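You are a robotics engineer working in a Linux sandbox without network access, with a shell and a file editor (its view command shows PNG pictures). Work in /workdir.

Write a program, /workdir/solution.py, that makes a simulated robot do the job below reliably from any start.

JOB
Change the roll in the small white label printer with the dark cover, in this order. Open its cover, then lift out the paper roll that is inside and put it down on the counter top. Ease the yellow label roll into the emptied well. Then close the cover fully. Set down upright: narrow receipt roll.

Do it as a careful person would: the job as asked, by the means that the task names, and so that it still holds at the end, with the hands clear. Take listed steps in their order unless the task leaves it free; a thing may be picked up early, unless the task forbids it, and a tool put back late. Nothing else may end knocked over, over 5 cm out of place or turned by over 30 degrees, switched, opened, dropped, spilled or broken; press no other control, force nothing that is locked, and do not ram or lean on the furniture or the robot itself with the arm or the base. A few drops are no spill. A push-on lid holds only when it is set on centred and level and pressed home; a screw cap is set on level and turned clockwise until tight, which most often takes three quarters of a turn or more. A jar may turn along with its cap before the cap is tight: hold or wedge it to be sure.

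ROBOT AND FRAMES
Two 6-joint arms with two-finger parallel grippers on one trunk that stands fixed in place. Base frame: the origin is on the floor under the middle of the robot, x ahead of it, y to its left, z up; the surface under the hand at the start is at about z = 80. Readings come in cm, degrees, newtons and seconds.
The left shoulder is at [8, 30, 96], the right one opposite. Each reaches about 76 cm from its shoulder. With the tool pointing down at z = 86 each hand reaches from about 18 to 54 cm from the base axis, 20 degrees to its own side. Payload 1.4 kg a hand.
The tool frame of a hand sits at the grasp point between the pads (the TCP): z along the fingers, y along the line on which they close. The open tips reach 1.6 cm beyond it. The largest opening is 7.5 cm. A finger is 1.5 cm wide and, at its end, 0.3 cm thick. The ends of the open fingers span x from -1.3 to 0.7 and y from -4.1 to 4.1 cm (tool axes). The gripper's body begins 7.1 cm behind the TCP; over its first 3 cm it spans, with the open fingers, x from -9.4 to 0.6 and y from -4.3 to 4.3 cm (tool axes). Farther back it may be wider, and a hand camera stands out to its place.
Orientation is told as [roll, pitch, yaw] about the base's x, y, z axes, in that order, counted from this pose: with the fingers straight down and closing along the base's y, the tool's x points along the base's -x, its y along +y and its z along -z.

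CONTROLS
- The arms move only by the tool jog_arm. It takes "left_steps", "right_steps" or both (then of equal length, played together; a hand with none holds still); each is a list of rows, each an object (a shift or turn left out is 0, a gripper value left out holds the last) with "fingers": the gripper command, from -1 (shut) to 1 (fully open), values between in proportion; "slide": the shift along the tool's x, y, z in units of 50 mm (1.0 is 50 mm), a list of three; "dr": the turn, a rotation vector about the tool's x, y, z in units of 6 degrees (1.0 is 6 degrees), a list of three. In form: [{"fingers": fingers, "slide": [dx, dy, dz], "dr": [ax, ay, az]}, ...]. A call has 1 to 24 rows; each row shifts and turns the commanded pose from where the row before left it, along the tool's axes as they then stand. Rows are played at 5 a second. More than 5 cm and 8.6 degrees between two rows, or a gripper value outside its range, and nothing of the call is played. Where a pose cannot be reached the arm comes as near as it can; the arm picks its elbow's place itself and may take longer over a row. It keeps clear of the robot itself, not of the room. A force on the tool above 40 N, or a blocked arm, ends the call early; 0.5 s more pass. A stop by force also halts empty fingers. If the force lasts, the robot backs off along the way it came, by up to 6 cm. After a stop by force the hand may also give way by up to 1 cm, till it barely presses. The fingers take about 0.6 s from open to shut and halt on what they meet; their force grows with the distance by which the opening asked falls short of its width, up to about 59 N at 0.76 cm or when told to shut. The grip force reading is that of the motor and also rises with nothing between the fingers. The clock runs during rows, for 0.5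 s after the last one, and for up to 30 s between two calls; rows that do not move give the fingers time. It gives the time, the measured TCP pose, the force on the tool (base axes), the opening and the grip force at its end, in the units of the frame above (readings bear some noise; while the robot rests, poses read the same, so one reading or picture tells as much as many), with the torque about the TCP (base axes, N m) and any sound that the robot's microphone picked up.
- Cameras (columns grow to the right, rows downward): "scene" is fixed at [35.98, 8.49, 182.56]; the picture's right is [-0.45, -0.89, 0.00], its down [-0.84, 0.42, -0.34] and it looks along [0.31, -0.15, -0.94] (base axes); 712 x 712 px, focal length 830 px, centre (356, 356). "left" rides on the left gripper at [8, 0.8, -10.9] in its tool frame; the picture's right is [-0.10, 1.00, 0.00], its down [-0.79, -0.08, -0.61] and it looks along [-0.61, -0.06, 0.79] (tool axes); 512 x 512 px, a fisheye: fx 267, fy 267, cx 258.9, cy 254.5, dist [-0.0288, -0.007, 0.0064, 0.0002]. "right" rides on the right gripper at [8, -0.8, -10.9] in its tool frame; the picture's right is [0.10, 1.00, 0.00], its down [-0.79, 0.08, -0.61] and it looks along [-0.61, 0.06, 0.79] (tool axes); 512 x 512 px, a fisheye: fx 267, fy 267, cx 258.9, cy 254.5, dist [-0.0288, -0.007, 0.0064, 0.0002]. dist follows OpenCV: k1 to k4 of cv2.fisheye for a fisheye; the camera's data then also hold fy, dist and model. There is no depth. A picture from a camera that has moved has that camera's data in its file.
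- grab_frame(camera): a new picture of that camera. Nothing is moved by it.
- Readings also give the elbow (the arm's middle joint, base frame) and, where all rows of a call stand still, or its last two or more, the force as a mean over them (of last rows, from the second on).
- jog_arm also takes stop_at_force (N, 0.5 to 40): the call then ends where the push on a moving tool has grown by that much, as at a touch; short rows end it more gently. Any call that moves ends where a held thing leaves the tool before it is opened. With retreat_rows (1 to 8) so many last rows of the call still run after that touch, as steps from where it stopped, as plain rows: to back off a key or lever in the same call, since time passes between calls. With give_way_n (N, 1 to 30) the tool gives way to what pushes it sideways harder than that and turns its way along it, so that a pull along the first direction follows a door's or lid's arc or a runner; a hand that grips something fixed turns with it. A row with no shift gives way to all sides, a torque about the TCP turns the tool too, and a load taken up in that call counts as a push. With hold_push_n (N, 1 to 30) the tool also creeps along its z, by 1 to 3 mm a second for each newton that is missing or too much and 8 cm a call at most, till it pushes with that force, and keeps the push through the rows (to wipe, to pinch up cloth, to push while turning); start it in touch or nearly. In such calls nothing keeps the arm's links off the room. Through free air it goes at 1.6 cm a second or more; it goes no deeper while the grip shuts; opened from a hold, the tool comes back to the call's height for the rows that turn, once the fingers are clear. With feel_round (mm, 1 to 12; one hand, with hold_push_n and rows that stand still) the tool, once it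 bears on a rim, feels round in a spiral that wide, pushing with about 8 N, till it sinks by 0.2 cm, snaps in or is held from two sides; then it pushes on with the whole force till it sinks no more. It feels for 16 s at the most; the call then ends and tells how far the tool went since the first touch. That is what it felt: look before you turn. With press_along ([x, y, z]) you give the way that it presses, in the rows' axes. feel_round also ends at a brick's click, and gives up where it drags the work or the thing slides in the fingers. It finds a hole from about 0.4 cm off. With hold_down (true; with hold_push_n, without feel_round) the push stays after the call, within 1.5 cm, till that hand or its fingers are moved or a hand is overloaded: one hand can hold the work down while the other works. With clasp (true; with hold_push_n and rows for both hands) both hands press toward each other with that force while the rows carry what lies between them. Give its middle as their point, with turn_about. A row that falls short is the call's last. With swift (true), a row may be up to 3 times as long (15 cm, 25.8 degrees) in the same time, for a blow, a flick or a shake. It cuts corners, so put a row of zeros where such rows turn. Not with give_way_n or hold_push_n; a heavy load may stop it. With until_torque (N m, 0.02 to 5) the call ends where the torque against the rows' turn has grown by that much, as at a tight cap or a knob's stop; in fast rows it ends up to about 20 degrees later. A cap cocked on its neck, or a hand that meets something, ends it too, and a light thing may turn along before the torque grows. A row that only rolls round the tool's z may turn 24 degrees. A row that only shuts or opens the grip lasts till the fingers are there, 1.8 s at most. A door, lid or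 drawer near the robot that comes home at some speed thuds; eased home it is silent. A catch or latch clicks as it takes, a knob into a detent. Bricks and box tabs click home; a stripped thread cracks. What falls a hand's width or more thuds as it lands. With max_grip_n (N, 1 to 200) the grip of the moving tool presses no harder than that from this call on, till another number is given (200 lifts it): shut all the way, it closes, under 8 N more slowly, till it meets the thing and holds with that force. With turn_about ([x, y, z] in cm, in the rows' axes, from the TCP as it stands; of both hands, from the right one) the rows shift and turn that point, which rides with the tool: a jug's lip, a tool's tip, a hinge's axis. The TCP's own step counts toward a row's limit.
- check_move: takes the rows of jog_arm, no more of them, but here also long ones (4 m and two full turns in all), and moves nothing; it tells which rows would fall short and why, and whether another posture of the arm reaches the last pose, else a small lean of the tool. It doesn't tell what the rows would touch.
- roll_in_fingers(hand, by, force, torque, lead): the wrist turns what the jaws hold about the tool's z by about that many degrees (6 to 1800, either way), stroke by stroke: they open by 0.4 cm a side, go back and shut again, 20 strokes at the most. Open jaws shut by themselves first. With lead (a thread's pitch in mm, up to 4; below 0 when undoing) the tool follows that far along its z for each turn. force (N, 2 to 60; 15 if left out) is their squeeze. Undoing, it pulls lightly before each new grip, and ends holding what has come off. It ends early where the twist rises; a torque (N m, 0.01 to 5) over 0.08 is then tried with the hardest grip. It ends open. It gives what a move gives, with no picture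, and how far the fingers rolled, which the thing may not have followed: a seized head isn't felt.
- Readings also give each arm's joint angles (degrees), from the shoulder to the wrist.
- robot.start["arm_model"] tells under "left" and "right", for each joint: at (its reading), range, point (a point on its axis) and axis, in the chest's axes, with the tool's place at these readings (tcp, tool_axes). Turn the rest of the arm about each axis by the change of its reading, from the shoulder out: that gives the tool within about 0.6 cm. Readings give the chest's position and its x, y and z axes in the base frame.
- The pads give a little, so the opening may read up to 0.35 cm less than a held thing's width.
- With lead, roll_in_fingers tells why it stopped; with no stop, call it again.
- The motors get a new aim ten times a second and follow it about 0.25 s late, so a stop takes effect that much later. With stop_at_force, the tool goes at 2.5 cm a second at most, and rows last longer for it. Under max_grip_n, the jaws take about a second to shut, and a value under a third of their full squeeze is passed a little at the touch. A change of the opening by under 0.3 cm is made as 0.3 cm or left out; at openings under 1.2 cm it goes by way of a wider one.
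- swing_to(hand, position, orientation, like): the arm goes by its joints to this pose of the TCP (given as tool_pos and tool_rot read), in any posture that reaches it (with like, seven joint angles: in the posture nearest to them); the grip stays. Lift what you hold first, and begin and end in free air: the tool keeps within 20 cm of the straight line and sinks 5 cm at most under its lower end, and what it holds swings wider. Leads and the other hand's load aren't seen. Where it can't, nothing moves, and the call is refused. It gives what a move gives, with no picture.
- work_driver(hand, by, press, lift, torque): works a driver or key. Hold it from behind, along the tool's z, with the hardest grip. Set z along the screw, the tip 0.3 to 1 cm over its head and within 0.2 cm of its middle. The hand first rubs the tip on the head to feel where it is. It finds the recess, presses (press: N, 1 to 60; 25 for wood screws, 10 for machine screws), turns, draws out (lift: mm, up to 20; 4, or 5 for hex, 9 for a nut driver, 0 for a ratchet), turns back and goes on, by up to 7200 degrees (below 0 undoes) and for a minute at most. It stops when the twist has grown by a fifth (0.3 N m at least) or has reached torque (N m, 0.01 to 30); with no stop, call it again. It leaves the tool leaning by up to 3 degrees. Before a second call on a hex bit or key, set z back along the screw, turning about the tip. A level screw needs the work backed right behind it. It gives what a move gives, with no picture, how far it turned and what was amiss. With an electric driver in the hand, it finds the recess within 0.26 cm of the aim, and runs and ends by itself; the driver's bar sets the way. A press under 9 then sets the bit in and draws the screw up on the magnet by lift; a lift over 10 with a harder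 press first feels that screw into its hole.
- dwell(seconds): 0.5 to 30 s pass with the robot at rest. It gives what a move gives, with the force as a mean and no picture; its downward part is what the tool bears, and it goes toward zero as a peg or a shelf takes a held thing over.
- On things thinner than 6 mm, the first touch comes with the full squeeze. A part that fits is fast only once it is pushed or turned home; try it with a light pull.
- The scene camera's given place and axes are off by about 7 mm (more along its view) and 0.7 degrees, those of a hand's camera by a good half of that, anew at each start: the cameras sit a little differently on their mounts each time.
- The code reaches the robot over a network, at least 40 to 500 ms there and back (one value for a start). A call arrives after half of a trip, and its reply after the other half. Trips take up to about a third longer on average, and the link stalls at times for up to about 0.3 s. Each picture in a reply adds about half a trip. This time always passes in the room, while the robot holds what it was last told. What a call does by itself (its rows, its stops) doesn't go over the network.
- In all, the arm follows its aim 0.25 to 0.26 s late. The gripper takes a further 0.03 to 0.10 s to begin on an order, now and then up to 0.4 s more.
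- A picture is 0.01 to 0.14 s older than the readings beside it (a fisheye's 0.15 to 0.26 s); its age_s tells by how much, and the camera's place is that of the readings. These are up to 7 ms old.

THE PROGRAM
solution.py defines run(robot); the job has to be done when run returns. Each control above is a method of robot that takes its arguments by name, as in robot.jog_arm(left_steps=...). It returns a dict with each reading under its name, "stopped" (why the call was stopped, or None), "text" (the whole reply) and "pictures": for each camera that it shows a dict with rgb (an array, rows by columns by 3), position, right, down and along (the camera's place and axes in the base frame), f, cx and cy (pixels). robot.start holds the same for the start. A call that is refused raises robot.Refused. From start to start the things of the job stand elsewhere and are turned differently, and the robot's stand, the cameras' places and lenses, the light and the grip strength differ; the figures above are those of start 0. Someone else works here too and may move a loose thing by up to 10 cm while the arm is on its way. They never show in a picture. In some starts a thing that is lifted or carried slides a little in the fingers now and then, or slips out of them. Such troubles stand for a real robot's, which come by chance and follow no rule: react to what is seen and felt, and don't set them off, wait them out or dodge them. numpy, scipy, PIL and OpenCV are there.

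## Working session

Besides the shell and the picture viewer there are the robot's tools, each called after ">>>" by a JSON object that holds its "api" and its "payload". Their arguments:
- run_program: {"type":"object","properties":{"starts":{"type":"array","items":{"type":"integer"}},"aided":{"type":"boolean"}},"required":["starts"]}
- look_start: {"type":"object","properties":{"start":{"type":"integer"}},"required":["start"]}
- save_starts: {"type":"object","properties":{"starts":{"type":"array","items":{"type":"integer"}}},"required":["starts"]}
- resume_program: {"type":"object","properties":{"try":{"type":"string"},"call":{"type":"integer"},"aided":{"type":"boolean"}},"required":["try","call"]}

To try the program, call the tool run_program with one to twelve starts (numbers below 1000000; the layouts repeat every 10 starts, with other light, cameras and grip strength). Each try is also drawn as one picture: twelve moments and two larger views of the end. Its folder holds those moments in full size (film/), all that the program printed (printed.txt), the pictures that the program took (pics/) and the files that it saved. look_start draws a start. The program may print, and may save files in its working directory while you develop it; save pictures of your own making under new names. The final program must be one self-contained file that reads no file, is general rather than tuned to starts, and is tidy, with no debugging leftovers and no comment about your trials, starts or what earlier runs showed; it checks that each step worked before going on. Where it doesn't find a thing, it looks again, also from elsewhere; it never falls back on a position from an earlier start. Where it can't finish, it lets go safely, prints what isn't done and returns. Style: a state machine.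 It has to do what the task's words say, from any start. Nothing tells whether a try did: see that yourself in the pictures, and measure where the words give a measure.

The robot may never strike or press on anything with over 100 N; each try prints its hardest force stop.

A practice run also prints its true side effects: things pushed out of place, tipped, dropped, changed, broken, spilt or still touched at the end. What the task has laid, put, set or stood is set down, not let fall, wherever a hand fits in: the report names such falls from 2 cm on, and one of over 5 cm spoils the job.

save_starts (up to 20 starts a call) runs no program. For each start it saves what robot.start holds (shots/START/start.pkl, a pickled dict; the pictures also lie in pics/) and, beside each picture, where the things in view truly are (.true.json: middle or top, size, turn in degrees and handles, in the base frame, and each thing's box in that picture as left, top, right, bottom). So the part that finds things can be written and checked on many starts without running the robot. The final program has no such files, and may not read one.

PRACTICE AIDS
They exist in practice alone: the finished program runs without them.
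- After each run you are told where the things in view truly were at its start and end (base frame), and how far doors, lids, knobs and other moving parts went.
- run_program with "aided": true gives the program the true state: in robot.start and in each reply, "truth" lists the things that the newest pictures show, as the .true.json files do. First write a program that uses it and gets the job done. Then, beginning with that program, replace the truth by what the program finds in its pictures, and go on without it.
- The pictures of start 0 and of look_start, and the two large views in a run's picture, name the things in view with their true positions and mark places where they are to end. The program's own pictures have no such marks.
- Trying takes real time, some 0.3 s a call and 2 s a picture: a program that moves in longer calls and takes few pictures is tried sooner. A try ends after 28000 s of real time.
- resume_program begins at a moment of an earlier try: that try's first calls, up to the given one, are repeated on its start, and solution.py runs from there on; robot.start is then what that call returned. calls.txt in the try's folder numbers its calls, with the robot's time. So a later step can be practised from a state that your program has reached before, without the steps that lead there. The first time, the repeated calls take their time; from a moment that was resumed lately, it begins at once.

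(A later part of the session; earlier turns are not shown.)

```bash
        angle = np.minimum(np.arctan2(radius, points[..., 2]), 1.6)
        return points[..., :2] * (angle * self._spread(angle) / radius)[..., None] * self.focal + self.centre

    def on_level(self, pixel, z):
        """Where the ray of a pixel comes down to the height z, or None."""
        flat = (np.asarray(pixel, float) - self.centre) / self.focal
        ray = np.r_[flat, 1.0]
        if self.dist is not None:
            angle = bent = np.linalg.norm(flat)
            for _ in range(8):
                angle = bent / self._spread(angle)
            ray = np.r_[unit(flat) * np.sin(angle), np.cos(angle)]
        ray = self.frame.R @ ray
        return self.frame.p + ray * (z - self.frame.p[2]) / ray[2] if ray[2] < -0.05 else None

    def shows(self, points):
        """Which points (camera's axes) lie in the free part of the picture."""
        return sample(self.free, self.project(points), cv2.INTER_NEAREST) > 0

    def hide(self, points):
        """Takes the hull of some points (camera's axes) out of the free part."""
        hull = cv2.convexHull(self.project(points).astype("i4"))
        cv2.fillConvexPoly(self.free, hull, 0)
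        cv2.polylines(self.free, [hull], True, 0, 7)

    def slopes(self, mix, blur=1.0):
        """Gradient picture of a mix of the colour channels."""
        grey = cv2.GaussianBlur(self.rgb @ np.array(mix, "f4"), (0, 0), blur)
        return np.dstack([cv2.Sobel(grey, cv2.CV_32F, 1, 0), cv2.Sobel(grey, cv2.CV_32F, 0, 1)]) / 8

    def tints(self):
        """Pictures of log(red / green), log(blue / green) and green."""
        red, green, blue = cv2.split(cv2.GaussianBlur(self.rgb, (0, 0), 1.2) + 4)
        return np.log(red / green), np.log(blue / green), green

    def blobs(self, mask, least):
        """Middle pixels of the patches of a mask, largest first."""
        count, _, stats, middles = cv2.connectedComponentsWithStats(mask.astype(np.uint8) & self.free)
        return [middles[i] for i in sorted(range(1, count), key=lambda i: -stats[i, 4]) if stats[i, 4] >= least]

    def visible(self, outline, frame):
        """The free part of outline(eye) for a thing that stands at frame (camera's axes)."""
        edges = outline(frame.inverse.p)
        return edges[self.shows(frame(edges[:, 0]))] if len(edges) else edges

    def edge_pixels(self, edges):
        """Pixels of edge samples and their normals toward the brighter side."""
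        points = edges[:, 0]
        pixels = self.project(points)
        normals = unit(self.project(points + 0.01 * edges[:, 1]) - pixels)[:, ::-1] * [-1, 1]
        side = ((self.project(points + 0.01 * edges[:, 2]) - pixels) * normals).sum(1)
        return pixels, normals * np.sign(side)[:, None]


def seek_edges(slopes, pixels, normals, reach, least):
    """Offsets along the normals to the likeliest dark-to-bright step, and where there is one."""
    steps = np.arange(-reach - 0.5, reach + 0.51, 0.5)
    tangents = (normals[:, ::-1] * [-1, 1])[:, None]
    track = pixels[:, None] + steps[:, None] * normals[:, None]
    values = sum(sample(slopes, track + k * tangents, cv2.INTER_CUBIC) for k in (-1, 0, 1)) / 3
    rise, askew = (values * normals[:, None]).sum(-1), np.abs((values * tangents).sum(-1))
    mid = rise[:, 1:-1]
    peak = (mid >= rise[:, :-2]) & (mid > rise[:, 2:]) & (mid > least) & (mid > 1.5 * askew[:, 1:-1])
    merit = np.where(peak, np.sqrt(np.abs(mid)) * np.exp(-0.5 * (steps[1:-1] / reach) ** 2), 0)
    rows, best = np.arange(len(pixels)), merit.argmax(1)
    before, at, after = (rise[rows, best + k] for k in range(3))
    found = merit[rows, best] > 0
    offsets = steps[best + 1] + 0.25 * (before - after) / np.minimum(before - 2 * at + after, -1e-6)
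    return np.where(found, offsets, 0), found


def fit_outline(view, slopes, outline, place, sigma, reaches, x=None, least=2.0):
    """Moves a thing until its outline lies on the picture's edges.

    place(x) is its frame in the camera's axes, with x expected within sigma of zero.
    Returns x, the share of the samples that lie on an edge, and their number."""
    sigma = np.array(sigma, float)
    x = np.zeros(len(sigma)) if x is None else np.array(x, float)
    for reach in reaches:
        edges = view.visible(outline, place(x))
        if len(edges) < 8:
            return x, 0.0, 0
        pixels, normals = view.edge_pixels(place(x).edges(edges))
        offsets, found = seek_edges(slopes, pixels, normals, reach, least)
        moves = np.array([view.project(place(x + d)(edges[:, 0])) - pixels for d in np.diag(sigma / 100)])
        jacobian = 100 * (moves * normals).sum(-1).T
        step = np.zeros(len(x))
        for scale in (1.0, 0.5, 0.3, 0.25, 0.25):
            weights = found / (1 + ((offsets - jacobian @ step) / (scale * reach)) ** 2) ** 2
            normal = jacobian.T @ (jacobian * weights[:, None]) + np.eye(len(x))
            step = np.linalg.solve(normal, jacobian.T @ (weights * offsets) - x / sigma)
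        x += step * sigma
    on_edge = found & (np.abs(offsets - jacobian @ step) < 1.2)
    return x, on_edge.mean(), on_edge.sum()


def best_shift(view, slopes, outline, frame, spread, full=4.0):
    """Swings a thing about the camera, by up to spread pixels, to where the edges best support it.

    Returns the support (0 to 1) and the swung frame."""
    edges = frame.edges(view.visible(outline, frame))
    if len(edges) < 12:
        return 0.0, frame
    steps = np.arange(-(spread // 3), spread // 3 + 1) * 3 / view.focal[0]
    sight = unit(edges[:, 0].mean(0))
    across = unit(np.cross(Y, sight))
    swings = Rotation.from_rotvec(corners(steps, steps) @ [across, np.cross(sight, across)]).as_matrix()
    pixels = view.project(edges[:, 0] @ swings.transpose(0, 2, 1))
    values = sample(slopes, pixels) * sample(view.free, pixels, cv2.INTER_NEAREST)[..., None]
    rise, size = (values * view.edge_pixels(edges)[1]).sum(-1), np.linalg.norm(values, axis=-1)
    support = (np.clip(rise / full, 0, 1) * (rise / (size + 1e-6)) ** 4).mean(1)
    return support.max(), Frame(R=swings[support.argmax()]) @ frame


def find_printer(view, cover):
    """The printer's frame, searched for round every green key and red switch in view, or None."""
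    red, blue, green = view.tints()
    coarse, fine = view.slopes(GREY, 2.0), view.slopes(GREY)

    def outline(eye):
        return body_outline(eye, cover)

    guesses = []
    for mask, part in (((red < -0.35) & (blue < -0.1) & (green > 50), KEY), (red > 0.6, SWITCH)):
        for pixel in view.blobs(mask, 15)[:6]:
            point = view.on_level(pixel, COUNTER_Z + HEIGHT + part[1, 2])
            if point is None or np.linalg.norm(point[:2]) > 110:
                continue
            for yaw in range(-48, 49, 6):
                guess = Frame(point, turn(Z * yaw)) @ Frame(-part.mean(0) - Z * part[1, 2] / 2)
                support, seen = best_shift(view, coarse, outline, view.frame.inverse @ guess, 6)
                guesses.append((support, Frame((view.frame @ seen).p, guess.R)))
    best, most = None, 0.55
    for _, guess in sorted(guesses, key=lambda entry: -entry[0])[:4]:
        def place(x):
            return view.frame.inverse @ guess.nudged(x)
        slack = 0.5 if view.dist is None else 3.0
        x, share, count = fit_outline(view, fine, outline, place, (2, 2, 1, slack, slack, 5), (8, 6, 4, 3, 2, 2))
        if share > most and count > 40:
            found = guess.nudged(x)
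            best, most = Frame((*found.p[:2], COUNTER_Z + HEIGHT), turn(Z * heading(found.R[:, 0]))), share
    return best


class Roll:
    """One of the two rolls: how it looks and where it was last seen."""

    def __init__(self, name, mix, patches):
        self.name, self.mix, self.patches = name, mix, patches
        self.frame = None

    @property
    def upright(self):
        return abs(self.frame.R[2, 2]) > 0.9


def yellow_patches(red, blue, green):
    return (-blue - 2 * red > 0.3) & (red > -0.15) & (green > 40)


def white_patches(red, blue, green):
    return (red - blue < 0.27) & (red > -0.15) & (green > 70)


def find_roll(view, roll, printer, hints=()):
    """The frame of a standing or lying roll, searched for at the hints and where its colour shows."""
    coarse, fine = view.slopes(roll.mix, 2.0), view.slopes(roll.mix, 1.2)
    patches = cv2.morphologyEx(roll.patches(*view.tints()).astype(np.uint8), cv2.MORPH_OPEN, np.ones((5, 5)))
    places = list(hints)
    for pixel in view.blobs(patches, 100)[:12]:
        for level in (COUNTER_Z, printer.p[2] - WELL_DEPTH):
            point = view.on_level(pixel, level + ROLL_RADIUS)
            if point is not None and support_level(printer, point) == level and np.linalg.norm(point[:2]) < 90:
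                places.append(point)
    attitudes = [np.eye(3)] + [turn(Z * yaw) @ turn(Y * 90) for yaw in range(0, 180, 20)]
    guesses = []
    for place, attitude in itertools.product(places, attitudes):
        guess = Frame((*place[:2], support_level(printer, place) + ROLL_RADIUS), attitude)

        def outline(eye, into=printer.inverse @ guess):
            return unhidden(roll_outline(eye), eye, WALLS, into)

        spread = min(45, 2.5 * view.focal[0] / np.linalg.norm(guess.p - view.frame.p))
        support, seen = best_shift(view, coarse, outline, view.frame.inverse @ guess, spread, 1.5)
        point = view.on_level(view.project(seen.p), guess.p[2])
        if point is not None:
            guesses.append((support, Frame(point, attitude), outline))
    best, most = None, 0.6
    for _, guess, outline in sorted(guesses, key=lambda entry: -entry[0])[:5]:
        def place(x):
            return view.frame.inverse @ guess.nudged(x)
        x, share, count = fit_outline(view, fine, outline, place, (1, 1, 0.4, 1, 1, 10), (6, 4, 3, 2, 2), least=0.8)
        inside = place(x)(corners((-1.3, 0, 1.3), (-1.3, 0, 1.3), (-1.5, 0, 1.5)))
        tinted = sample(patches, view.project(inside), cv2.INTER_NEAREST)[view.shows(inside)]
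        if share > most and count >= 18 and tinted.sum() > 0.3 * len(tinted):
            best, most = guess.nudged(x), share
    return best


def in_well(printer, point):
    return np.abs(printer.inverse(point)[:2]).max() < WELL_HALF


def support_level(printer, point):
    """Height of the surface that a thing at point rests on."""
    if in_well(printer, point):
        return printer.p[2] - WELL_DEPTH
    local = printer.inverse(point)[:2]
    return printer.p[2] if np.all((local > BODY[0, :2]) & (local < BODY[1, :2])) else COUNTER_Z


# ---------------------------------------------------------------- the arm

class Chain:
    """The arm's kinematics, in the coordinates of its readings."""

    def __init__(self, model, chest):
        self.zero = np.array(model["at"], float)
        self.limits = np.array(model["range"], float).T
        self.points, self.axes = chest(model["point"]), np.array(model["axis"]) @ chest.R.T
        self.tool = chest @ Frame(model["tcp"], np.array(model["tool_axes"]).T)

    def forward(self, angles):
        """The tool's frame, and a point and the axis of each joint."""
        link, points, axes = Frame(), [], []
        for point, axis, angle in zip(self.points, self.axes, angles - self.zero):
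            points.append(link(point))
            axes.append(link.R @ axis)
            swing = turn(axis * angle)
            link = link @ Frame(point - swing @ point, swing)
        return link @ self.tool, np.array(points), np.array(axes)

    def solve(self, goal):
        """Joint angles for a tool frame with some room left in every joint, or None."""
        margins = np.array([(3, 3, 0, 28, 3, 3, 3), (-3, -3, 0, -8, -3, -3, -3)])
        weights = np.array([1, 1, 1, 0.3, 0.3, 0.3])
        angles = np.array([heading(goal.p - self.points[0]), 30, 0, 90, 20, 90, 0])
        for _ in range(25):
            tool, points, axes = self.forward(angles)
            miss = weights * tool.nudge_to(goal)
            if np.linalg.norm(miss) < 0.02:
                return angles
            jacobian = (weights * np.c_[np.radians(np.cross(axes, tool.p - points)), axes]).T
            step = jacobian.T @ np.linalg.solve(jacobian @ jacobian.T + 1e-4 * np.eye(6), miss)
            angles = np.clip(angles + step * min(1, 25 / np.abs(step).max()), *(self.limits + margins))
        return None

    def leaning(self, goal, point, force):
        """The command under which the soft joints, held at goal, push down with force at a tool point."""
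        angles = self.solve(goal)
        if angles is None:
            return goal + -Z * force
        tool, points, axes = self.forward(angles)
        torques = (np.cross(tool(point) - points, -Z * force) * axes).sum(1) / 100
        return self.forward(angles + np.degrees(torques / JOINT_STIFFNESS))[0]


class Arm:
    """One arm. Goals are true tool frames; error leads from the reading to the true frame."""

    def __init__(self, robot, hand):
        self.robot, self.hand, self.reply = robot, hand, robot.start
        chest = Frame(self.reply["chest position"], np.array(self.reply["chest axes"]).T)
        self.chain = Chain(self.reply["arm_model"][hand], chest)
        self.command = self.reading
        self.error = np.zeros(6)
        self.lag = np.zeros(6)
        self.heard = ""
        self.mount = self.reading.inverse @ View(self.reply["pictures"][hand]).frame

    @property
    def reading(self):
        axes = Rotation.from_euler("xyz", self.reply[self.hand + "_tool_rot"], degrees=True).as_matrix()
        return Frame(self.reply[self.hand + "_tool_pos"], axes @ TOOL_DOWN)

    @property
    def tool(self):
        return self.reading.nudged(self.error)

    @property
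    def width(self):
        return self.reply[self.hand + "_gripper_width"]

    def as_read(self, goal):
        return goal.nudged(-self.error)

    def reaches(self, *goals):
        return all(self.chain.solve(self.as_read(goal)) is not None for goal in goals)

    def calibrate(self, picture):
        """Finds the camera's true seat on the hand from the fingers' outline; tells whether it did."""
        view = View(picture)
        x, share, _ = fit_outline(view, view.slopes((0.4, 0.4, 0.2)), lambda eye: finger_outline(self.width),
                                  lambda x: self.mount.nudged(x).inverse, (0.8, 0.5, 0.8, 0.5, 0.5, 0.5),
                                  (14, 14, 10, 8, 6, 4, 3, 2, 2))
        if share > 0.7:
            self.mount = self.mount.nudged(x)
        return share > 0.7

    def picture(self):
        return self.robot.grab_frame(camera=self.hand)["pictures"][self.hand]

    def view(self, picture=None):
        """A new picture of the hand's camera, with the gripper masked out."""
        view = View(picture or self.picture())
        view.frame = self.tool @ self.mount
        for part in (finger_points(self.width, -1), finger_points(self.width, 1),
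                     corners((-9.5, 0.9), (-5.2, 5.2), (-7.0, -12.0))):
            view.hide(self.mount.inverse(part))
        return view

    def play(self, commands, opening=None, step=2.5, rest=1, **options):
        """Runs the commanded pose through frames, while the fingers go evenly to opening."""
        rows, at = [], self.command
        for command in commands:
            shift, twist = command.p - at.p, turn_of(at.R.T @ command.R)
            count = int(np.ceil(max(np.linalg.norm(shift) / step, np.linalg.norm(twist) / min(8, 3 * step), 1)))
            for _ in range(count):
                rows.append({"slide": (shift @ at.R / count / 5).tolist(), "dr": (twist / count / 6).tolist()})
                at = Frame(at.p + shift / count, at.R @ turn(twist / count))
        if opening is not None:
            for row, width in zip(rows, np.linspace(self.width, opening, len(rows) + 1)[1:]):
                row["fingers"] = float(np.clip(2 * width / FULL_OPENING - 1, -1, 1))
        rows += [{"slide": [0.0, 0.0, 0.0]} for _ in range(rest)]
        self.command = at
        for first in range(0, len(rows), 24):
            self.reply = self.robot.jog_arm(**{self.hand + "_steps": rows[first:first + 24]}, **options)
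            self.heard += str(self.reply.get("heard", ""))
            if self.reply["stopped"]:
                self.command, self.lag = self.reading, np.zeros(6)
                raise Setback(f"the move was stopped ({self.reply['stopped']})")

    def travel(self, *goals, **options):
        """A free move through goals."""
        self.lag = np.zeros(6)
        self.move(*goals, **options)

    def move(self, *goals, **options):
        """A move that keeps the lead which the joints' friction has called for so far."""
        self.play([self.as_read(goal).nudged(self.lag) for goal in goals], **options)

    def learn_lag(self, goal):
        limits = np.array([2, 2, 3, 4, 4, 4])
        self.lag = np.clip(self.lag + self.tool.nudge_to(goal), -limits, limits)

    def settle(self, goal, within=0.25, tries=4, **options):
        """Moves to goal and corrects the command until the tool is there; returns the distance left."""
        self.move(goal, **options)
        for _ in range(tries):
            if np.linalg.norm(goal.p - self.tool.p) <= within:
                break
            self.learn_lag(goal)
            self.move(goal)
        return np.linalg.norm(goal.p - self.tool.p)

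    def lean(self, goal, point, force):
        return self.chain.leaning(self.as_read(goal), point, force)

    def fingers(self, opening, force=200):
        self.play([self.command], opening, rest=2, max_grip_n=force)


# ---------------------------------------------------------------- the job

def sink_depth(tilt):
    """How far below the rim the TCP may go before the fingers' thick part meets the well's sides."""
    return 3.2 * np.cos(np.radians(tilt)) - FINGER_EDGE * np.sin(np.radians(tilt))


def tilt_of(frame):
    return np.degrees(np.arccos(-frame.R[2, 2]))


class Job:
    """The state machine. A state does one step, checks it, and returns the name of the next state."""

    TRIES = 5

    def __init__(self, robot):
        self.robot = robot
        self.arm = None
        self.printer = None
        self.cover = 0.0
        self.old = Roll("old roll", (-0.6, 0.0, 1.0), white_patches)
        self.new = Roll("yellow roll", (-0.45, 1.0, -0.5), yellow_patches)
        self.held = None
        self.done = dict.fromkeys(("open the cover", "stand the old roll on the counter",
                                   "put the yellow roll into the well", "close the cover"), False)

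    def run(self):
        state, visits = "survey", {}
        while state != "finished":
            visits[state] = visits.get(state, 0) + 1
            if visits[state] > self.TRIES:
                return self.give_up()
            try:
                state = getattr(self, state)()
            except (Setback, self.robot.Refused) as setback:
                print(f"{state}: {setback}")
                state = self.recover(state)
        print("The roll is changed and the cover is shut.")

    # ------------------------------------------------------------ poses

    def pose(self, point, tilt, spin=0.0, yaw=0.0, at=np.zeros(3)):
        """The tool frame that puts the tool point at onto a point of the printer's frame."""
        return self.printer @ Frame(point, aim(tilt, yaw, spin)) @ Frame(-at)

    def steepest(self, least, *points, **how):
        """The smallest tilt, from least on, at which the tool reaches all points."""
        for tilt in np.arange(least, 100, 2.0):
            if self.arm.reaches(*(self.pose(point, tilt, **how) for point in points)):
                return tilt
        raise Setback("the printer is out of reach")

    def overview(self):
        point = (-16, -2, 14)
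        return self.pose(point, self.steepest(45, point))

    def well_tilt(self):
        return self.steepest(45, (0.3, 0, -1), (0, 0, 4.5))

    # ------------------------------------------------------------ looking

    def scene(self):
        return View(self.robot.grab_frame(camera="scene")["pictures"]["scene"])

    def track(self, view, wide=False, cover_known=True):
        """Corrects the hand's pose from the printer's outline; tells whether that was found."""
        arm, tool = self.arm, self.arm.tool
        slopes = view.slopes(GREY)

        def outline(eye):
            return (printer_outline if cover_known else body_outline)(eye, self.cover)

        def place(x):
            return (tool.nudged(x) @ arm.mount).inverse @ self.printer

        fits = [] if wide else [fit_outline(view, slopes, outline, place, (0.5,) * 3 + (1.2,) * 3, (9, 7, 5, 3, 2, 2))]
        if wide or fits[0][1] < 0.7:
            coarse, seen = view.slopes(GREY, 2.0), place(np.zeros(6))
            for roll, nearer in itertools.product((-4, 0, 4), (-2, 0, 2)) if wide else ((0, 0),):
                start = Frame(seen.p + nearer * unit(seen.p), turn(unit(seen.p) * roll) @ seen.R)
                _, swung = best_shift(view, coarse, outline, start, 66 if wide else 30)
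                x = tool.nudge_to(self.printer @ swung.inverse @ arm.mount.inverse)
                fits.append(fit_outline(view, slopes, outline, place, (1.5,) * 3 + (3,) * 3,
                                        (10, 8, 6, 4, 3, 2, 2), x))
        x, share, count = max(fits, key=lambda fit: fit[1] * fit[2])
        if share < 0.6 or count < 35:
            return False
        arm.error = arm.reading.nudge_to(tool.nudged(x))
        view.frame = arm.tool @ arm.mount
        return True

    def look(self, needed=True, **how):
        """Takes a picture with the hand's camera and corrects the hand's pose from it."""
        view = self.arm.view()
        if self.held:
            reach = ROLL_RADIUS + 0.2
            view.hide((self.arm.mount.inverse @ self.held[1])(corners((-reach, reach), (-reach, reach), (-3, 2.5))))
        if not self.track(view, **how) and needed:
            raise Setback("the printer is not where it was")
        return view

    def measure_cover(self):
        """Looks at the cover and returns how far it stands open."""
        view = self.look(cover_known=False)
        seen, coarse = view.frame.inverse @ self.printer, view.slopes(GREY, 2.0)

        def support(angle):
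            return best_shift(view, coarse, lambda eye: cover_outline(eye, angle), seen @ cover_frame(angle), 0)[0]

        guess = max(np.arange(0.0, 80.0), key=support)
        x, share, _ = fit_outline(view, view.slopes(GREY), lambda eye: cover_outline(eye, guess),
                                  lambda x: seen @ cover_frame(guess + x[0]), (2,), (4, 3, 2))
        if share < 0.35:
            raise Setback("the cover can't be made out")
        self.cover = float(np.clip(guess + x[0], 0, 79))
        return self.cover

    def spot_roll(self, roll, view, *hints):
        """Looks for a roll in one picture; tells whether it is there."""
        frame = find_roll(view, roll, self.printer, hints)
        if frame is not None:
            roll.frame = frame
        return frame is not None

    def search_roll(self, roll):
        """Looks for a roll from more and more places."""
        hints = [] if roll.frame is None else [roll.frame.p]
        if self.spot_roll(roll, self.look(needed=False), *hints) or self.spot_roll(roll, self.scene(), *hints):
            return
        for point, tilt in (((-24, 0, 7), 20), ((-24, -16, 7), 20), ((-24, 18, 7), 20), ((-6, 0, 11), 45)):
            self.arm.travel(self.pose(point, self.steepest(tilt, point)), opening=FULL_OPENING)
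            if self.spot_roll(roll, self.look(needed=False), *hints) or self.spot_roll(roll, self.scene(), *hints):
                return
        raise Setback(f"the {roll.name} is nowhere to be seen")

    # ------------------------------------------------------------ states

    def survey(self):
        """Finds the printer, picks the nearer hand and learns how far that is from its readings."""
        start = self.robot.start["pictures"]
        scene = View(start["scene"]) if self.arm is None else self.scene()
        self.printer = find_printer(scene, self.cover)
        if self.arm is None:
            hand = "left" if self.printer is not None and self.printer.p[1] > 0 else "right"
            self.arm = Arm(self.robot, hand)
            calibrated = self.arm.calibrate(start[hand])
            if self.printer is not None and not self.spot_roll(self.new, scene):
                self.spot_roll(self.new, self.arm.view(start[hand]))
            self.arm.travel(self.arm.tool + 7 * Z)
            if not calibrated:
                self.arm.calibrate(self.arm.picture())
        self.arm.travel(self.overview(), opening=FULL_OPENING)
        self.look(wide=True)
        self.look()
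        return "pry_cover"

    def pry_cover(self):
        """Spreads the fingers between the tab and the printer's top, which frees the catch."""
        arm = self.arm

        def tip(x, z):
            return self.pose((x, 0, z), 82, 90, at=TIP)

        arm.travel(self.pose((-16, 0, 8), 70, 90), opening=0, max_grip_n=200)
        self.look()
        arm.settle(tip(-12.5, 2.0), 0.4)
        self.look()
        arm.settle(tip(-9.5, 1.2))
        self.look()
        arm.settle(tip(-6.3, 1.2), 0.3, 2, step=1.0)
        self.look(needed=False)
        x, y, z = self.printer.inverse(arm.tool(TIP))
        if not (-7.0 < x < -5.0 and abs(y) < 1.5 and 0.1 < z < 2.3):
            raise Setback("the fingertips did not get under the tab")
        arm.move(tip(-6.3, 1.3), opening=1.4, rest=0)
        arm.move(tip(-6.3, 2.7), opening=4.2, step=0.2)
        self.cover = 12.0
        if self.measure_cover() < 6:
            raise Setback("the catch did not let go")
        return "swing_cover"

    def swing_cover(self):
        """Pushes the cover up from below."""
        arm = self.arm

        def under(angle):
            return self.pose(cover_frame(angle)((-3.2, 0, 0)), 78, 90, at=TIP)

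        arm.fingers(0)
        arm.settle(self.pose((-6.3, 0, 1.4), 78, 90, at=TIP), 0.4, 2, step=1.0)
        arm.move(self.pose((-3.3, 0, 1.5), 78, 90, at=TIP), step=1.0, rest=0)
        arm.move(*map(under, np.arange(18, 67, 6)), step=1.0)
        arm.learn_lag(under(66))
        arm.settle(under(COVER_OPEN), 0.3, 2, step=0.5)
        self.cover = COVER_OPEN
        arm.travel(self.pose((-10, 0, 12), 72, 90), self.overview(), opening=FULL_OPENING)
        if self.measure_cover() < 70:
            raise Setback("the cover is not wide open")
        self.done["open the cover"] = True
        return "take_old"

    def take_from_well(self, roll):
        arm, tilt = self.arm, self.well_tilt()

        def over(z, back=0.0):
            x, y, _ = self.printer.inverse(roll.frame.p)
            return self.pose((x + 0.2 - back, y, z), tilt)

        arm.travel(self.pose((-4, 0, 9), tilt), opening=6.2, max_grip_n=200)
        if not self.spot_roll(roll, self.look(), self.printer((0, 0, 0))):
            raise Setback(f"the {roll.name} is not in the well")
        arm.settle(over(5.5, 1.0), 0.4, 2)
        self.spot_roll(roll, self.look(), roll.frame.p)
        arm.settle(over(2.8), 0.2, step=1.0)
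        for z, opening in ((0.6, 6.0), (-sink_depth(tilt), 5.3)):
            arm.move(over(z), opening=opening, step=0.6)
            arm.learn_lag(over(z))
        if arm.settle(over(z), 0.3, 1) > 0.9:
            raise Setback("the fingers did not get down beside the roll")
        self.grip(roll)
        arm.move(over(5.5), self.pose((-3, 0, 7), tilt), step=1.2)

    def grip(self, roll):
        self.arm.fingers(0, ROLL_GRIP)
        if not 3.7 < self.arm.width < 4.9:
            raise Setback(f"the fingers did not close on the {roll.name}")
        seat = self.arm.tool.inverse @ roll.frame
        self.held = (roll, Frame(seat.p * (1, 0, 1), seat.R))

    def take_old(self):
        self.take_from_well(self.old)
        return "stand_old"

    def free_spot(self):
        """A place on the counter before the printer, clear of the yellow roll."""
        def cost(point):
            gap = 99 if self.new.frame is None else np.linalg.norm((self.printer(point) - self.new.frame.p)[:2])
            return np.linalg.norm(point[:2] - (-20, 8)) + 5 * max(0, 20 - gap)
        return self.printer(min(corners((-22, -19), np.arange(-10, 29, 2), (-HEIGHT,)), key=cost))

    def placing(self, foot, tilt, yaw):
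        """The tool frame that brings the held roll down on a point."""
        axes, seat = aim(tilt, yaw), self.held[1]
        rise = abs((axes @ seat.R)[2, 2])
        height = rise * ROLL_LENGTH / 2 + np.sqrt(max(0.0, 1 - rise ** 2)) * ROLL_RADIUS
        return Frame(foot + height * Z - axes @ seat.p, axes)

    def upright_tilt(self):
        """The tilt at which the held roll stands upright."""
        core = self.held[1].R[:, 2]
        return np.degrees(np.arctan2(core[0], core[2])) % 180

    def set_down(self, goal, opening):
        """Lowers the held roll until it bears, and lets go."""
        arm = self.arm
        arm.move(goal + 1.5 * Z, step=0.7)
        arm.learn_lag(goal + 1.5 * Z)
        for depth in np.arange(0.4, 3.0, 0.6):
            before = arm.tool.p[2]
            arm.move(goal + -depth * Z, step=0.4)
            if before - arm.tool.p[2] < 0.25:
                break
        else:
            raise Setback("the roll met no ground")
        if arm.tool.p[2] - goal.p[2] > 2.0:
            raise Setback("the roll met something above the ground")
        roll, seat = self.held
        roll.frame, resting = arm.tool @ seat, arm.tool
        arm.move(Frame(resting.p, goal.R))
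        self.held = None
        arm.fingers(opening)
        return Frame(resting.p, goal.R)

    def stand_old(self):
        arm, foot = self.arm, self.free_spot()
        goal = self.placing(foot, min(self.upright_tilt(), 54), heading(foot - arm.chain.points[0]))
        arm.travel(self.pose((-14, 0, 6), tilt_of(goal)), goal + 6 * Z)
        self.look(needed=False)
        resting = self.set_down(goal, FULL_OPENING)
        arm.move(resting + 5 * Z, resting + (9 * Z - 3 * X), step=1.5)
        if not (self.spot_roll(self.old, self.look(needed=False), self.old.frame.p) and self.old.upright):
            raise Setback("the old roll does not stand where it was put")
        self.done["stand the old roll on the counter"] = True
        return "take_new"

    def take_new(self):
        arm, roll = self.arm, self.new
        self.search_roll(roll)
        tilt = min(self.well_tilt(), 53)

        def grasp():
            height = ROLL_LENGTH / 2 - WELL_DEPTH + sink_depth(self.well_tilt())
            yaw = heading(roll.frame.p - arm.chain.points[0])
            return Frame(roll.frame.p - height * Z, aim(tilt, yaw)) + turn(Z * yaw) @ (0.2 * X)

        for lift in (9, 4):
            goal = grasp()
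            arm.settle(goal + (lift * Z - 2.5 * unit(goal.R[:, 2] * (1, 1, 0))), 0.5, 1, opening=FULL_OPENING)
            if not self.spot_roll(roll, self.look(needed=False), roll.frame.p):
                raise Setback(f"the {roll.name} is not where it was")
        arm.settle(grasp(), 0.3, 3, step=1.0)
        self.grip(roll)
        arm.move(grasp() + 6 * Z, step=1.5)
        return "load_new"

    def load_new(self):
        arm, tilt = self.arm, self.well_tilt()
        yaw = heading(self.printer.R[:, 0])
        gate = self.pose((-14, 0, 7), tilt)
        arm.travel(Frame((*arm.tool.p[:2], max(arm.tool.p[2], gate.p[2] - 4)), arm.tool.R), gate,
                   self.pose((-4, 0, 8.5), tilt))
        self.look()
        goal = self.placing(self.printer((0, 0, -WELL_DEPTH)), tilt, yaw)
        arm.settle(goal + 7 * Z, 0.3, 2, step=1.5)
        self.look(needed=False)
        arm.settle(goal + 5.8 * Z, 0.25, 2)
        resting = self.set_down(goal, 5.3)
        arm.move(resting + 4 * Z, opening=6.0, step=0.8, rest=0)
        arm.move(resting + 7 * Z, self.pose((-4, 0, 9), tilt))
        if not (self.spot_roll(self.new, self.look(), self.new.frame.p) and in_well(self.printer, self.new.frame.p)):
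            raise Setback("the yellow roll is not in the well")
        self.done["put the yellow roll into the well"] = True
        return "draw_cover"

    def draw_cover(self):
        """Rests the fingers on the tab and draws the cover down along its arc."""
        arm = self.arm
        arm.travel(self.overview(), opening=FULL_OPENING)
        start = self.measure_cover()
        if start < 8:
            return "latch_cover"

        def contact(angle):
            return np.array([FINGER_EDGE, 0, np.interp(angle, (10, 55), (0.6, -0.5))])

        def on_tab(angle, lift=0.0):
            point = cover_frame(angle)((TAB[0, 0] + 0.1, -1, TAB[1, 2] - 0.1))
            least = np.interp(angle, (15, 60), (50, 62))
            return self.pose(point + lift * Z, self.steepest(least, point + 3 * Z, at=contact(angle)),
                             at=contact(angle))

        over = on_tab(start, 3)
        arm.travel(over + (-9 * self.printer.R[:, 0]), opening=0)
        arm.settle(over, 0.5, 2, step=1.5)
        angles = np.linspace(start, 3, int(start / 5) + 2)
        path = [arm.lean(on_tab(a), contact(a), np.interp(a, (25, 50, 68), (1.2, 2.2, 4))) for a in angles]
        arm.play([arm.as_read(on_tab(start)), *path], step=0.8)
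        self.cover = 2.0
        arm.travel(on_tab(3, 4), self.pose((-12, 0, 8), 50))
        if self.measure_cover() > 8:
            raise Setback("the cover did not follow the fingers")
        return "latch_cover"

    def latch_cover(self):
        """Presses on the tab, harder and harder, until the catch clicks."""
        arm, point = self.arm, np.array([-6.1, 0, TAB[1, 2] + 0.4])
        tilt = self.steepest(32, point + 3 * Z, at=TIP_CORNER)
        goal = self.pose(point, tilt, at=TIP_CORNER)
        arm.travel(goal + 3.5 * Z, opening=0)
        self.look(needed=False)
        arm.settle(goal + 1.2 * Z, 0.3, 3, step=1.0)
        arm.heard = ""
        for force in range(3, 37, 3):
            arm.play([arm.lean(goal, TIP_CORNER, force)], step=0.7, rest=0)
            drift = np.linalg.norm((arm.tool(TIP_CORNER) - goal(TIP_CORNER))[:2])
            if "click" in arm.heard or drift > 1.3:
                break
        arm.travel(goal, goal + 4 * Z, self.pose((-13, 0, 8), 50), step=2.0)
        self.cover = 0.0
        if self.measure_cover() > 1.2:
            raise Setback("the cover is still ajar")
        self.done["close the cover"] = True
        return "check"

    def check(self):
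        self.arm.travel(self.overview(), opening=FULL_OPENING)
        return "finished"

    def recover(self, state):
        return "give_up"

    def give_up(self):
        print("Not done: " + "; ".join(step for step, done in self.done.items() if not done))
        return "finished"


def run(robot):
    Job(robot).run()
E
cat > wrap.py <<'E'


# ---- development recorder
import pickle as _pk, time as _time, sys as _sys
_run = run
_OUT = open('out.txt', 'w')
np.set_printoptions(precision=2, suppress=True, linewidth=200)
def _log(*a): _OUT.write(' '.join(map(str, a)) + '\n'); _OUT.flush()
_print = print
def print(*a): _print(*a); _log('PRINT', *a)
class _Rec:
    def __init__(s, robot): s.r = robot; s.start = robot.start; s.Refused = robot.Refused; s.calls = []; s.truth = {}; s.note(robot.start)
    def note(s, r):
        for t in r.get('truth', []): s.truth[t['name']] = t
    def __getattr__(s, n):
        def f(**k):
            r = getattr(s.r, n)(**k); s.note(r)
            s.calls.append((n, k, {a: ([t for t in b if 'roll' in t['name'] or t['name'].startswith('label printer')] if a == 'truth' else b) for a, b in r.items()}))
            if n == 'jog_arm':
                ex = [l for l in r['text'].split('\n') if not l.startswith(('left', 'right', 'chest', 'clock'))]
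                if ex: _log('   !', len(s.calls), ex)
            return r
        return f
def _tr(j):
    T = j.robot.truth; o = []
    for n, k in (('label printer', 'P'), ('narrow receipt roll', 'W'), ('yellow label roll', 'Y')):
        if n in T: o.append('%s%s/%s' % (k, T[n]['centre'], T[n]['yaw'] + 90 if k == 'P' else T[n].get('tilt')))
    if 'label printer lid' in T: o.append('lid %s' % T['label printer lid']['now'])
    return ' '.join(o).replace(', ', ',')
_J = []
def _hook(cls, name, after):
    f = getattr(cls, name)
    def g(s, *a, **k):
        r = f(s, *a, **k); after(s, r, a, k); return r
    setattr(cls, name, g)
def _before(name):
    f = getattr(Job, name)
    def g(s, *a): _log('==', name, len(s.robot.calls), 't', s.arm.reply['clock'] if s.arm else 0, _tr(s)); return f(s, *a)
    setattr(Job, name, g)
for _n in ('survey pry_cover swing_cover take_old stand_old take_new load_new draw_cover latch_cover check recover give_up').split():
    if hasattr(Job, _n): _before(_n)
_fit = fit_outline; _last = []
def fit_outline(*a, **k):
    r = _fit(*a, **k); _last.append(r); return r
def _best():
    b = max(_last, key=lambda f: f[1]) if _last else (0, 0, 0); _last.clear(); return '%.2f/%d' % b[1:]
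_hook(Job, 'track', lambda s, r, a, k: _log('  track', len(s.robot.calls), r, _best(), s.arm.error))
_hook(Job, 'measure_cover', lambda s, r, a, k: _log('  cover', round(r, 1), _best(), _tr(s)))
_hook(Job, 'spot_roll', lambda s, r, a, k: _log('  spot', len(s.robot.calls), a[0].name, 'scene' if a[1].dist is None else 'hand', r, _best(), *((s.printer.inverse(a[0].frame.p), 'up' if a[0].upright else 'LYING %d' % heading(a[0].frame.R[:, 2])) if r else ()), _rel(s, a[0])))
def _rel(j, roll):
    T = j.robot.truth; n = 'narrow receipt roll' if roll is j.old else 'yellow label roll'
    if n not in T or 'label printer' not in T: return ''
    P = Frame(np.array(T['label printer']['centre']) + [0, 0, 5.5], turn(Z * (T['label printer']['yaw'] + 90))) @ Frame((0, 4.45, 0))
    return 'true %s tilt %s' % (P.inverse(T[n]['centre']), T[n].get('tilt'))
def _pl(s, r, a, k):
    j = _J[0]
    if j.printer is not None:
        _log('    mv', len(j.robot.calls), 'tcp', j.printer.inverse(s.tool.p), 'tilt %.0f' % tilt_of(s.tool), 'dev', s.reading.p - s.command.p, 'lag', s.lag[:3], 'w', s.width, 'F', s.reply[s.hand + '_wrist_force'], _rel(j, j.held[0]) if j.held else '')
_hook(Arm, 'play', _pl)
_hook(Job, '__init__', lambda s, r, a, k: _J.append(s))
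def run(robot):
    rec = _Rec(robot); t = _time.process_time()
    try: _run(rec)
    finally:
        _log('END', _tr(_J[0]), 'cpu %.0f' % (_time.process_time() - t), 'calls', len(rec.calls))
        _pk.dump((robot.start, rec.calls), open('rec.pkl', 'wb'))
E
cat > t6.py <<'E'
import os; os.environ['OMP_NUM_THREADS']=os.environ['OPENBLAS_NUM_THREADS']='1'
import main,pickle,json,time,sys
from main import *
np.set_printoptions(precision=2,suppress=True,linewidth=200)
MO=pickle.load(open('mounts.pkl','rb'))
L=[];f0=main.fit_outline
def ff(*a,**k): r=f0(*a,**k);L.append(r);return r
main.fit_outline=ff
def sh():
    o=sorted([(round(float(r[1]),2),int(r[2])) for r in L],reverse=True);L.clear();return o[:1]+o[-1:]
for s in eval(sys.argv[1]):
    st=pickle.load(open(f'../shots/{s}/start.pkl','rb'));T={t['name']:t for k in('scene','right') for t in json.load(open(f'../shots/{s}/pics/000_{k}.true.json'))['things']}
    W=np.array(T['label printer']['centre'])+[0,4.45,5.5];t=time.time()
    v=View(st['pictures']['scene']);P=find_printer(v,0);t1=time.time()-t
    o=[s,None if P is None else np.r_[(P.p-W)[:2],heading(P.R[:,0])],sh()]
    R=type('R',(),{'start':st});a=Arm(R,'right');m0=a.mount;ok=a.calibrate(st['pictures']['right']);o+=[ok,round(np.abs(a.mount.p-m0.p-MO[s][:3]).max(),2) if s<40 else '',sh()[:1]]
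    j=Job(R)
    for vv in (v,a.view(st['pictures']['right'])):
        f=find_roll(vv,j.new,P or Frame(W));o+=['|',None if f is None else np.r_[f.p-T['yellow label roll']['centre'],f.R[2,2]],sh()[:1]]
    print(*o,'%.1f %.1f'%(t1,time.time()-t))
E
python t6.py 'range(40)'
```

```text
0 [-0.87  0.54  0.61] [(0.83, 130), (0.83, 130)] True 0.1 [(0.99, 85)] | [-0.69  0.06 -0.1   1.  ] [(1.0, 60)] | [-0.22  0.04 -0.23  1.  ] [(0.73, 44)] 0.2 0.4
1 [ 0.93  2.45 -0.36] [(0.74, 31), (0.73, 99)] True 0.09 [(0.93, 80)] | [ 1.06  2.28 -0.09  1.  ] [(0.9, 54)] | [0.71 0.54 0.08 1.  ] [(0.87, 52)] 0.3 0.4
2 [-0.01 -0.79 -0.13] [(0.89, 162), (0.89, 162)] True 0.07 [(1.0, 86)] | [ 0.28 -0.84  0.08  1.  ] [(1.0, 60)] | [-0.2   0.16  0.14  1.  ] [(0.9, 54)] 0.3 0.4
3 [ 0.18  1.03 -0.4 ] [(0.91, 85), (0.52, 47)] True 0.11 [(0.94, 81)] | [ 0.57  1.16 -0.13  1.  ] [(0.95, 57)] | [-0.18  0.01 -0.19  1.  ] [(0.8, 48)] 0.2 0.4
4 [-0.4  -0.47  0.83] [(0.92, 111), (0.92, 111)] True 0.12 [(0.93, 80)] | [-0.7  -1.26 -0.06  1.  ] [(1.0, 60)] | [ 0.06 -0.03 -0.14  1.  ] [(0.85, 51)] 0.2 0.3
5 [0.23 0.98 0.67] [(0.87, 136), (0.86, 135)] True 0.05 [(1.0, 86)] | None [(0.35, 21)] | [ 0.03  0.24 -0.07  1.  ] [(0.83, 45)] 0.3 0.4
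6 [-0.38 -0.82  0.61] [(0.62, 98), (0.62, 97)] True 0.09 [(0.93, 80)] | [-0.13 -0.93 -0.05  1.  ] [(0.78, 47)] | [-0.14  0.16 -0.26  1.  ] [(1.0, 27)] 0.3 0.4
7 [-1.15 -0.49  0.93] [(0.62, 97), (0.45, 59)] True 0.06 [(0.94, 81)] | [-0.93 -1.09 -0.07  1.  ] [(0.95, 57)] | [ 0.59  0.79 -0.62  1.  ] [(0.62, 37)] 0.3 0.4
8 [ 1.67 -0.39  0.37] [(0.93, 100), (0.93, 100)] True 0.07 [(0.94, 81)] | None [(0.35, 16)] | [0.36 0.23 0.16 1.  ] [(0.87, 52)] 0.2 0.3
9 [1.38 0.83 0.43] [(0.91, 110), (0.91, 110)] True 0.09 [(0.91, 78)] | [1.22 0.55 0.01 1.  ] [(1.0, 60)] | [-0.83 -0.53 -0.08  1.  ] [(1.0, 21)] 0.2 0.3
10 [-1.29 -0.71 -0.61] [(0.77, 141), (0.77, 140)] True 0.06 [(0.99, 85)] | [-1.53 -0.35  0.    1.  ] [(0.67, 40)] | [-0.17 -0.02 -0.29  1.  ] [(0.78, 47)] 0.2 0.3
11 [-0.03 -0.74 -0.14] [(0.77, 116), (0.77, 116)] True 0.07 [(0.94, 81)] | None [(0.55, 33)] | [0.79 0.58 0.03 1.  ] [(0.87, 52)] 0.3 0.4
12 [-0.76  0.68 -0.73] [(0.91, 166), (0.91, 166)] True 0.06 [(1.0, 86)] | [-0.7   1.11 -0.01  1.  ] [(0.98, 59)] | [-0.24  0.36  0.02  1.  ] [(0.9, 54)] 0.2 0.3
13 [-0.99  0.27  0.15] [(1.0, 121), (1.0, 121)] True 0.06 [(0.94, 81)] | [-0.94  0.2  -0.16  1.  ] [(0.97, 58)] | [-0.27  0.08 -0.18  1.  ] [(0.97, 58)] 0.2 0.3
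14 [-1.05  0.82  1.19] [(1.0, 110), (1.0, 110)] True 0.06 [(0.94, 81)] | [-1.87  0.45  0.06  1.  ] [(0.9, 54)] | [-0.09  0.01 -0.09  1.  ] [(0.9, 54)] 0.2 0.3
15 [0.34 0.74 1.55] [(0.82, 128), (0.82, 128)] True 0.05 [(0.99, 85)] | None [(0.38, 23)] | [ 0.1   0.25 -0.15  1.  ] [(0.83, 48)] 0.2 0.3
16 [-1.37 -1.06 -0.53] [(0.92, 111), (0.92, 111)] True 0.1 [(0.92, 79)] | None [(0.6, 36)] | [-0.09  0.13 -0.21  1.  ] [(1.0, 28)] 0.3 0.4
17 [ 0.4   0.1  -0.38] [(0.73, 57), (0.3, 33)] True 0.09 [(0.94, 81)] | [ 0.37  0.24 -0.05  1.  ] [(0.97, 58)] | None [(0.6, 36)] 0.2 0.3
18 [ 0.3  -0.95  0.08] [(0.91, 103), (0.38, 11)] True 0.11 [(0.95, 82)] | [ 0.03 -1.46 -0.07  1.  ] [(0.71, 40)] | [0.34 0.15 0.13 1.  ] [(0.88, 53)] 0.2 0.4
19 [-0.77  0.79 -0.1 ] [(0.92, 111), (0.92, 111)] True 0.1 [(0.94, 81)] | [-0.68  0.91 -0.1   1.  ] [(0.95, 57)] | [-0.74 -0.55 -0.06  1.  ] [(1.0, 19)] 0.2 0.3
20 [-2.06 -0.61 -0.01] [(0.91, 109), (0.91, 109)] True 0.08 [(0.99, 85)] | [-2.9  -1.08  0.07  1.  ] [(0.9, 54)] | [-0.22  0.05 -0.24  1.  ] [(0.73, 44)] 0.1 0.3
21 [ 0.26 -1.03  0.04] [(0.94, 103), (0.55, 58)] True 0.07 [(0.92, 79)] | None [(0.39, 18)] | [0.76 0.61 0.08 1.  ] [(0.83, 50)] 0.3 0.4
22 [-1.17  0.53 -0.34] [(0.94, 104), (0.93, 103)] True 0.08 [(1.0, 86)] | [-1.11  0.85 -0.14  1.  ] [(0.9, 54)] | [-0.18  0.32  0.    1.  ] [(0.88, 53)] 0.2 0.3
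23 [-0.12  0.74  0.23] [(0.69, 109), (0.69, 109)] True 0.09 [(0.93, 80)] | [-0.06  0.7  -0.01  1.  ] [(1.0, 60)] | [-0.24  0.08 -0.17  1.  ] [(0.88, 53)] 0.2 0.3
24 [-0.36 -0.57  0.08] [(0.71, 78), (0.18, 20)] True 0.11 [(0.95, 82)] | [-0.39 -0.69  0.09  1.  ] [(0.9, 54)] | [ 0.05  0.07 -0.18  1.  ] [(0.88, 53)] 0.2 0.3
25 [-1.11 -0.67 -0.33] [(0.75, 117), (0.75, 117)] True 0.07 [(1.0, 86)] | None [(0.37, 22)] | [ 0.08  0.11 -0.12  1.  ] [(0.83, 50)] 0.2 0.3
26 [-0.99 -1.03  0.16] [(0.71, 130), (0.35, 43)] True 0.08 [(0.94, 81)] | None [(0.48, 29)] | [-0.1   0.1  -0.18  1.  ] [(1.0, 22)] 0.2 0.3
27 [0.2  1.35 0.57] [(0.58, 91), (0.21, 26)] True 0.13 [(0.93, 80)] | [ 0.37  1.08 -0.06  1.  ] [(0.98, 59)] | None [(0.58, 35)] 0.3 0.4
28 [-0.03 -0.1  -0.09] [(0.88, 107), (0.88, 107)] True 0.12 [(0.94, 81)] | None [(0.28, 13)] | [0.37 0.26 0.1  1.  ] [(0.88, 53)] 0.2 0.3
29 [-0.42 -0.42 -0.22] [(0.68, 107), (0.66, 103)] True 0.11 [(0.92, 79)] | [-0.45 -0.54 -0.06  1.  ] [(1.0, 60)] | [-0.8  -0.5  -0.05  1.  ] [(1.0, 19)] 0.2 0.3
30 [-0.29  0.47  0.92] [(0.88, 160), (0.88, 160)] True 0.08 [(0.99, 85)] | [ 0.01 -0.02 -0.14  1.  ] [(0.93, 56)] | [-0.2   0.05 -0.26  1.  ] [(0.73, 44)] 0.3 0.4
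31 [ 1.8  -0.49  0.21] [(1.0, 97), (0.9, 87)] True 0.08 [(0.94, 81)] | [ 1.4  -3.11  0.06  1.  ] [(1.0, 60)] | [0.79 0.56 0.06 1.  ] [(0.85, 51)] 0.3 0.4
32 [ 0.66 -0.17  0.08] [(0.99, 117), (0.97, 117)] True 0.08 [(1.0, 86)] | [ 1.12 -0.17 -0.14  1.  ] [(0.95, 57)] | [-0.08  0.26 -0.    1.  ] [(0.92, 55)] 0.3 0.4
33 [-0.89 -0.43  0.46] [(0.68, 123), (0.32, 45)] True 0.09 [(0.94, 81)] | [-0.78 -0.61 -0.04  1.  ] [(0.85, 51)] | [-0.24  0.08 -0.17  1.  ] [(0.9, 54)] 0.3 0.4
34 [-0.22 -0.95 -0.69] [(1.0, 71), (0.43, 46)] True 0.06 [(0.93, 80)] | [-0.09 -0.82 -0.1   1.  ] [(0.92, 55)] | [-0.02 -0.07 -0.11  1.  ] [(0.93, 56)] 0.2 0.3
35 [-0.21 -0.94  0.52] [(0.77, 121), (0.76, 119)] True 0.07 [(1.0, 86)] | None [(0.42, 25)] | [ 0.1   0.25 -0.12  1.  ] [(0.79, 45)] 0.2 0.3
36 [ 0.65 -0.84  0.58] [(0.92, 111), (0.75, 67)] True 0.02 [(0.94, 81)] | None [(0.6, 36)] | [-0.08  0.19 -0.16  1.  ] [(1.0, 23)] 0.2 0.3
37 [-1.57 -0.03  0.03] [(0.61, 95), (0.19, 3)] True 0.11 [(0.94, 81)] | [-1.41 -0.21 -0.07  1.  ] [(1.0, 60)] | None [(0.55, 33)] 0.2 0.4
38 [-0.74 -1.18 -0.28] [(0.95, 115), (0.92, 111)] True 0.06 [(0.95, 82)] | None [(0.55, 23)] | [0.27 0.17 0.14 1.  ] [(0.88, 53)] 0.2 0.3
39 [0.5  0.31 0.41] [(0.66, 103), (0.35, 31)] True 0.08 [(0.91, 78)] | [ 0.55  0.04 -0.01  1.  ] [(1.0, 60)] | [-0.84 -0.27 -0.17  1.  ] [(0.88, 22)] 0.3 0.4
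```

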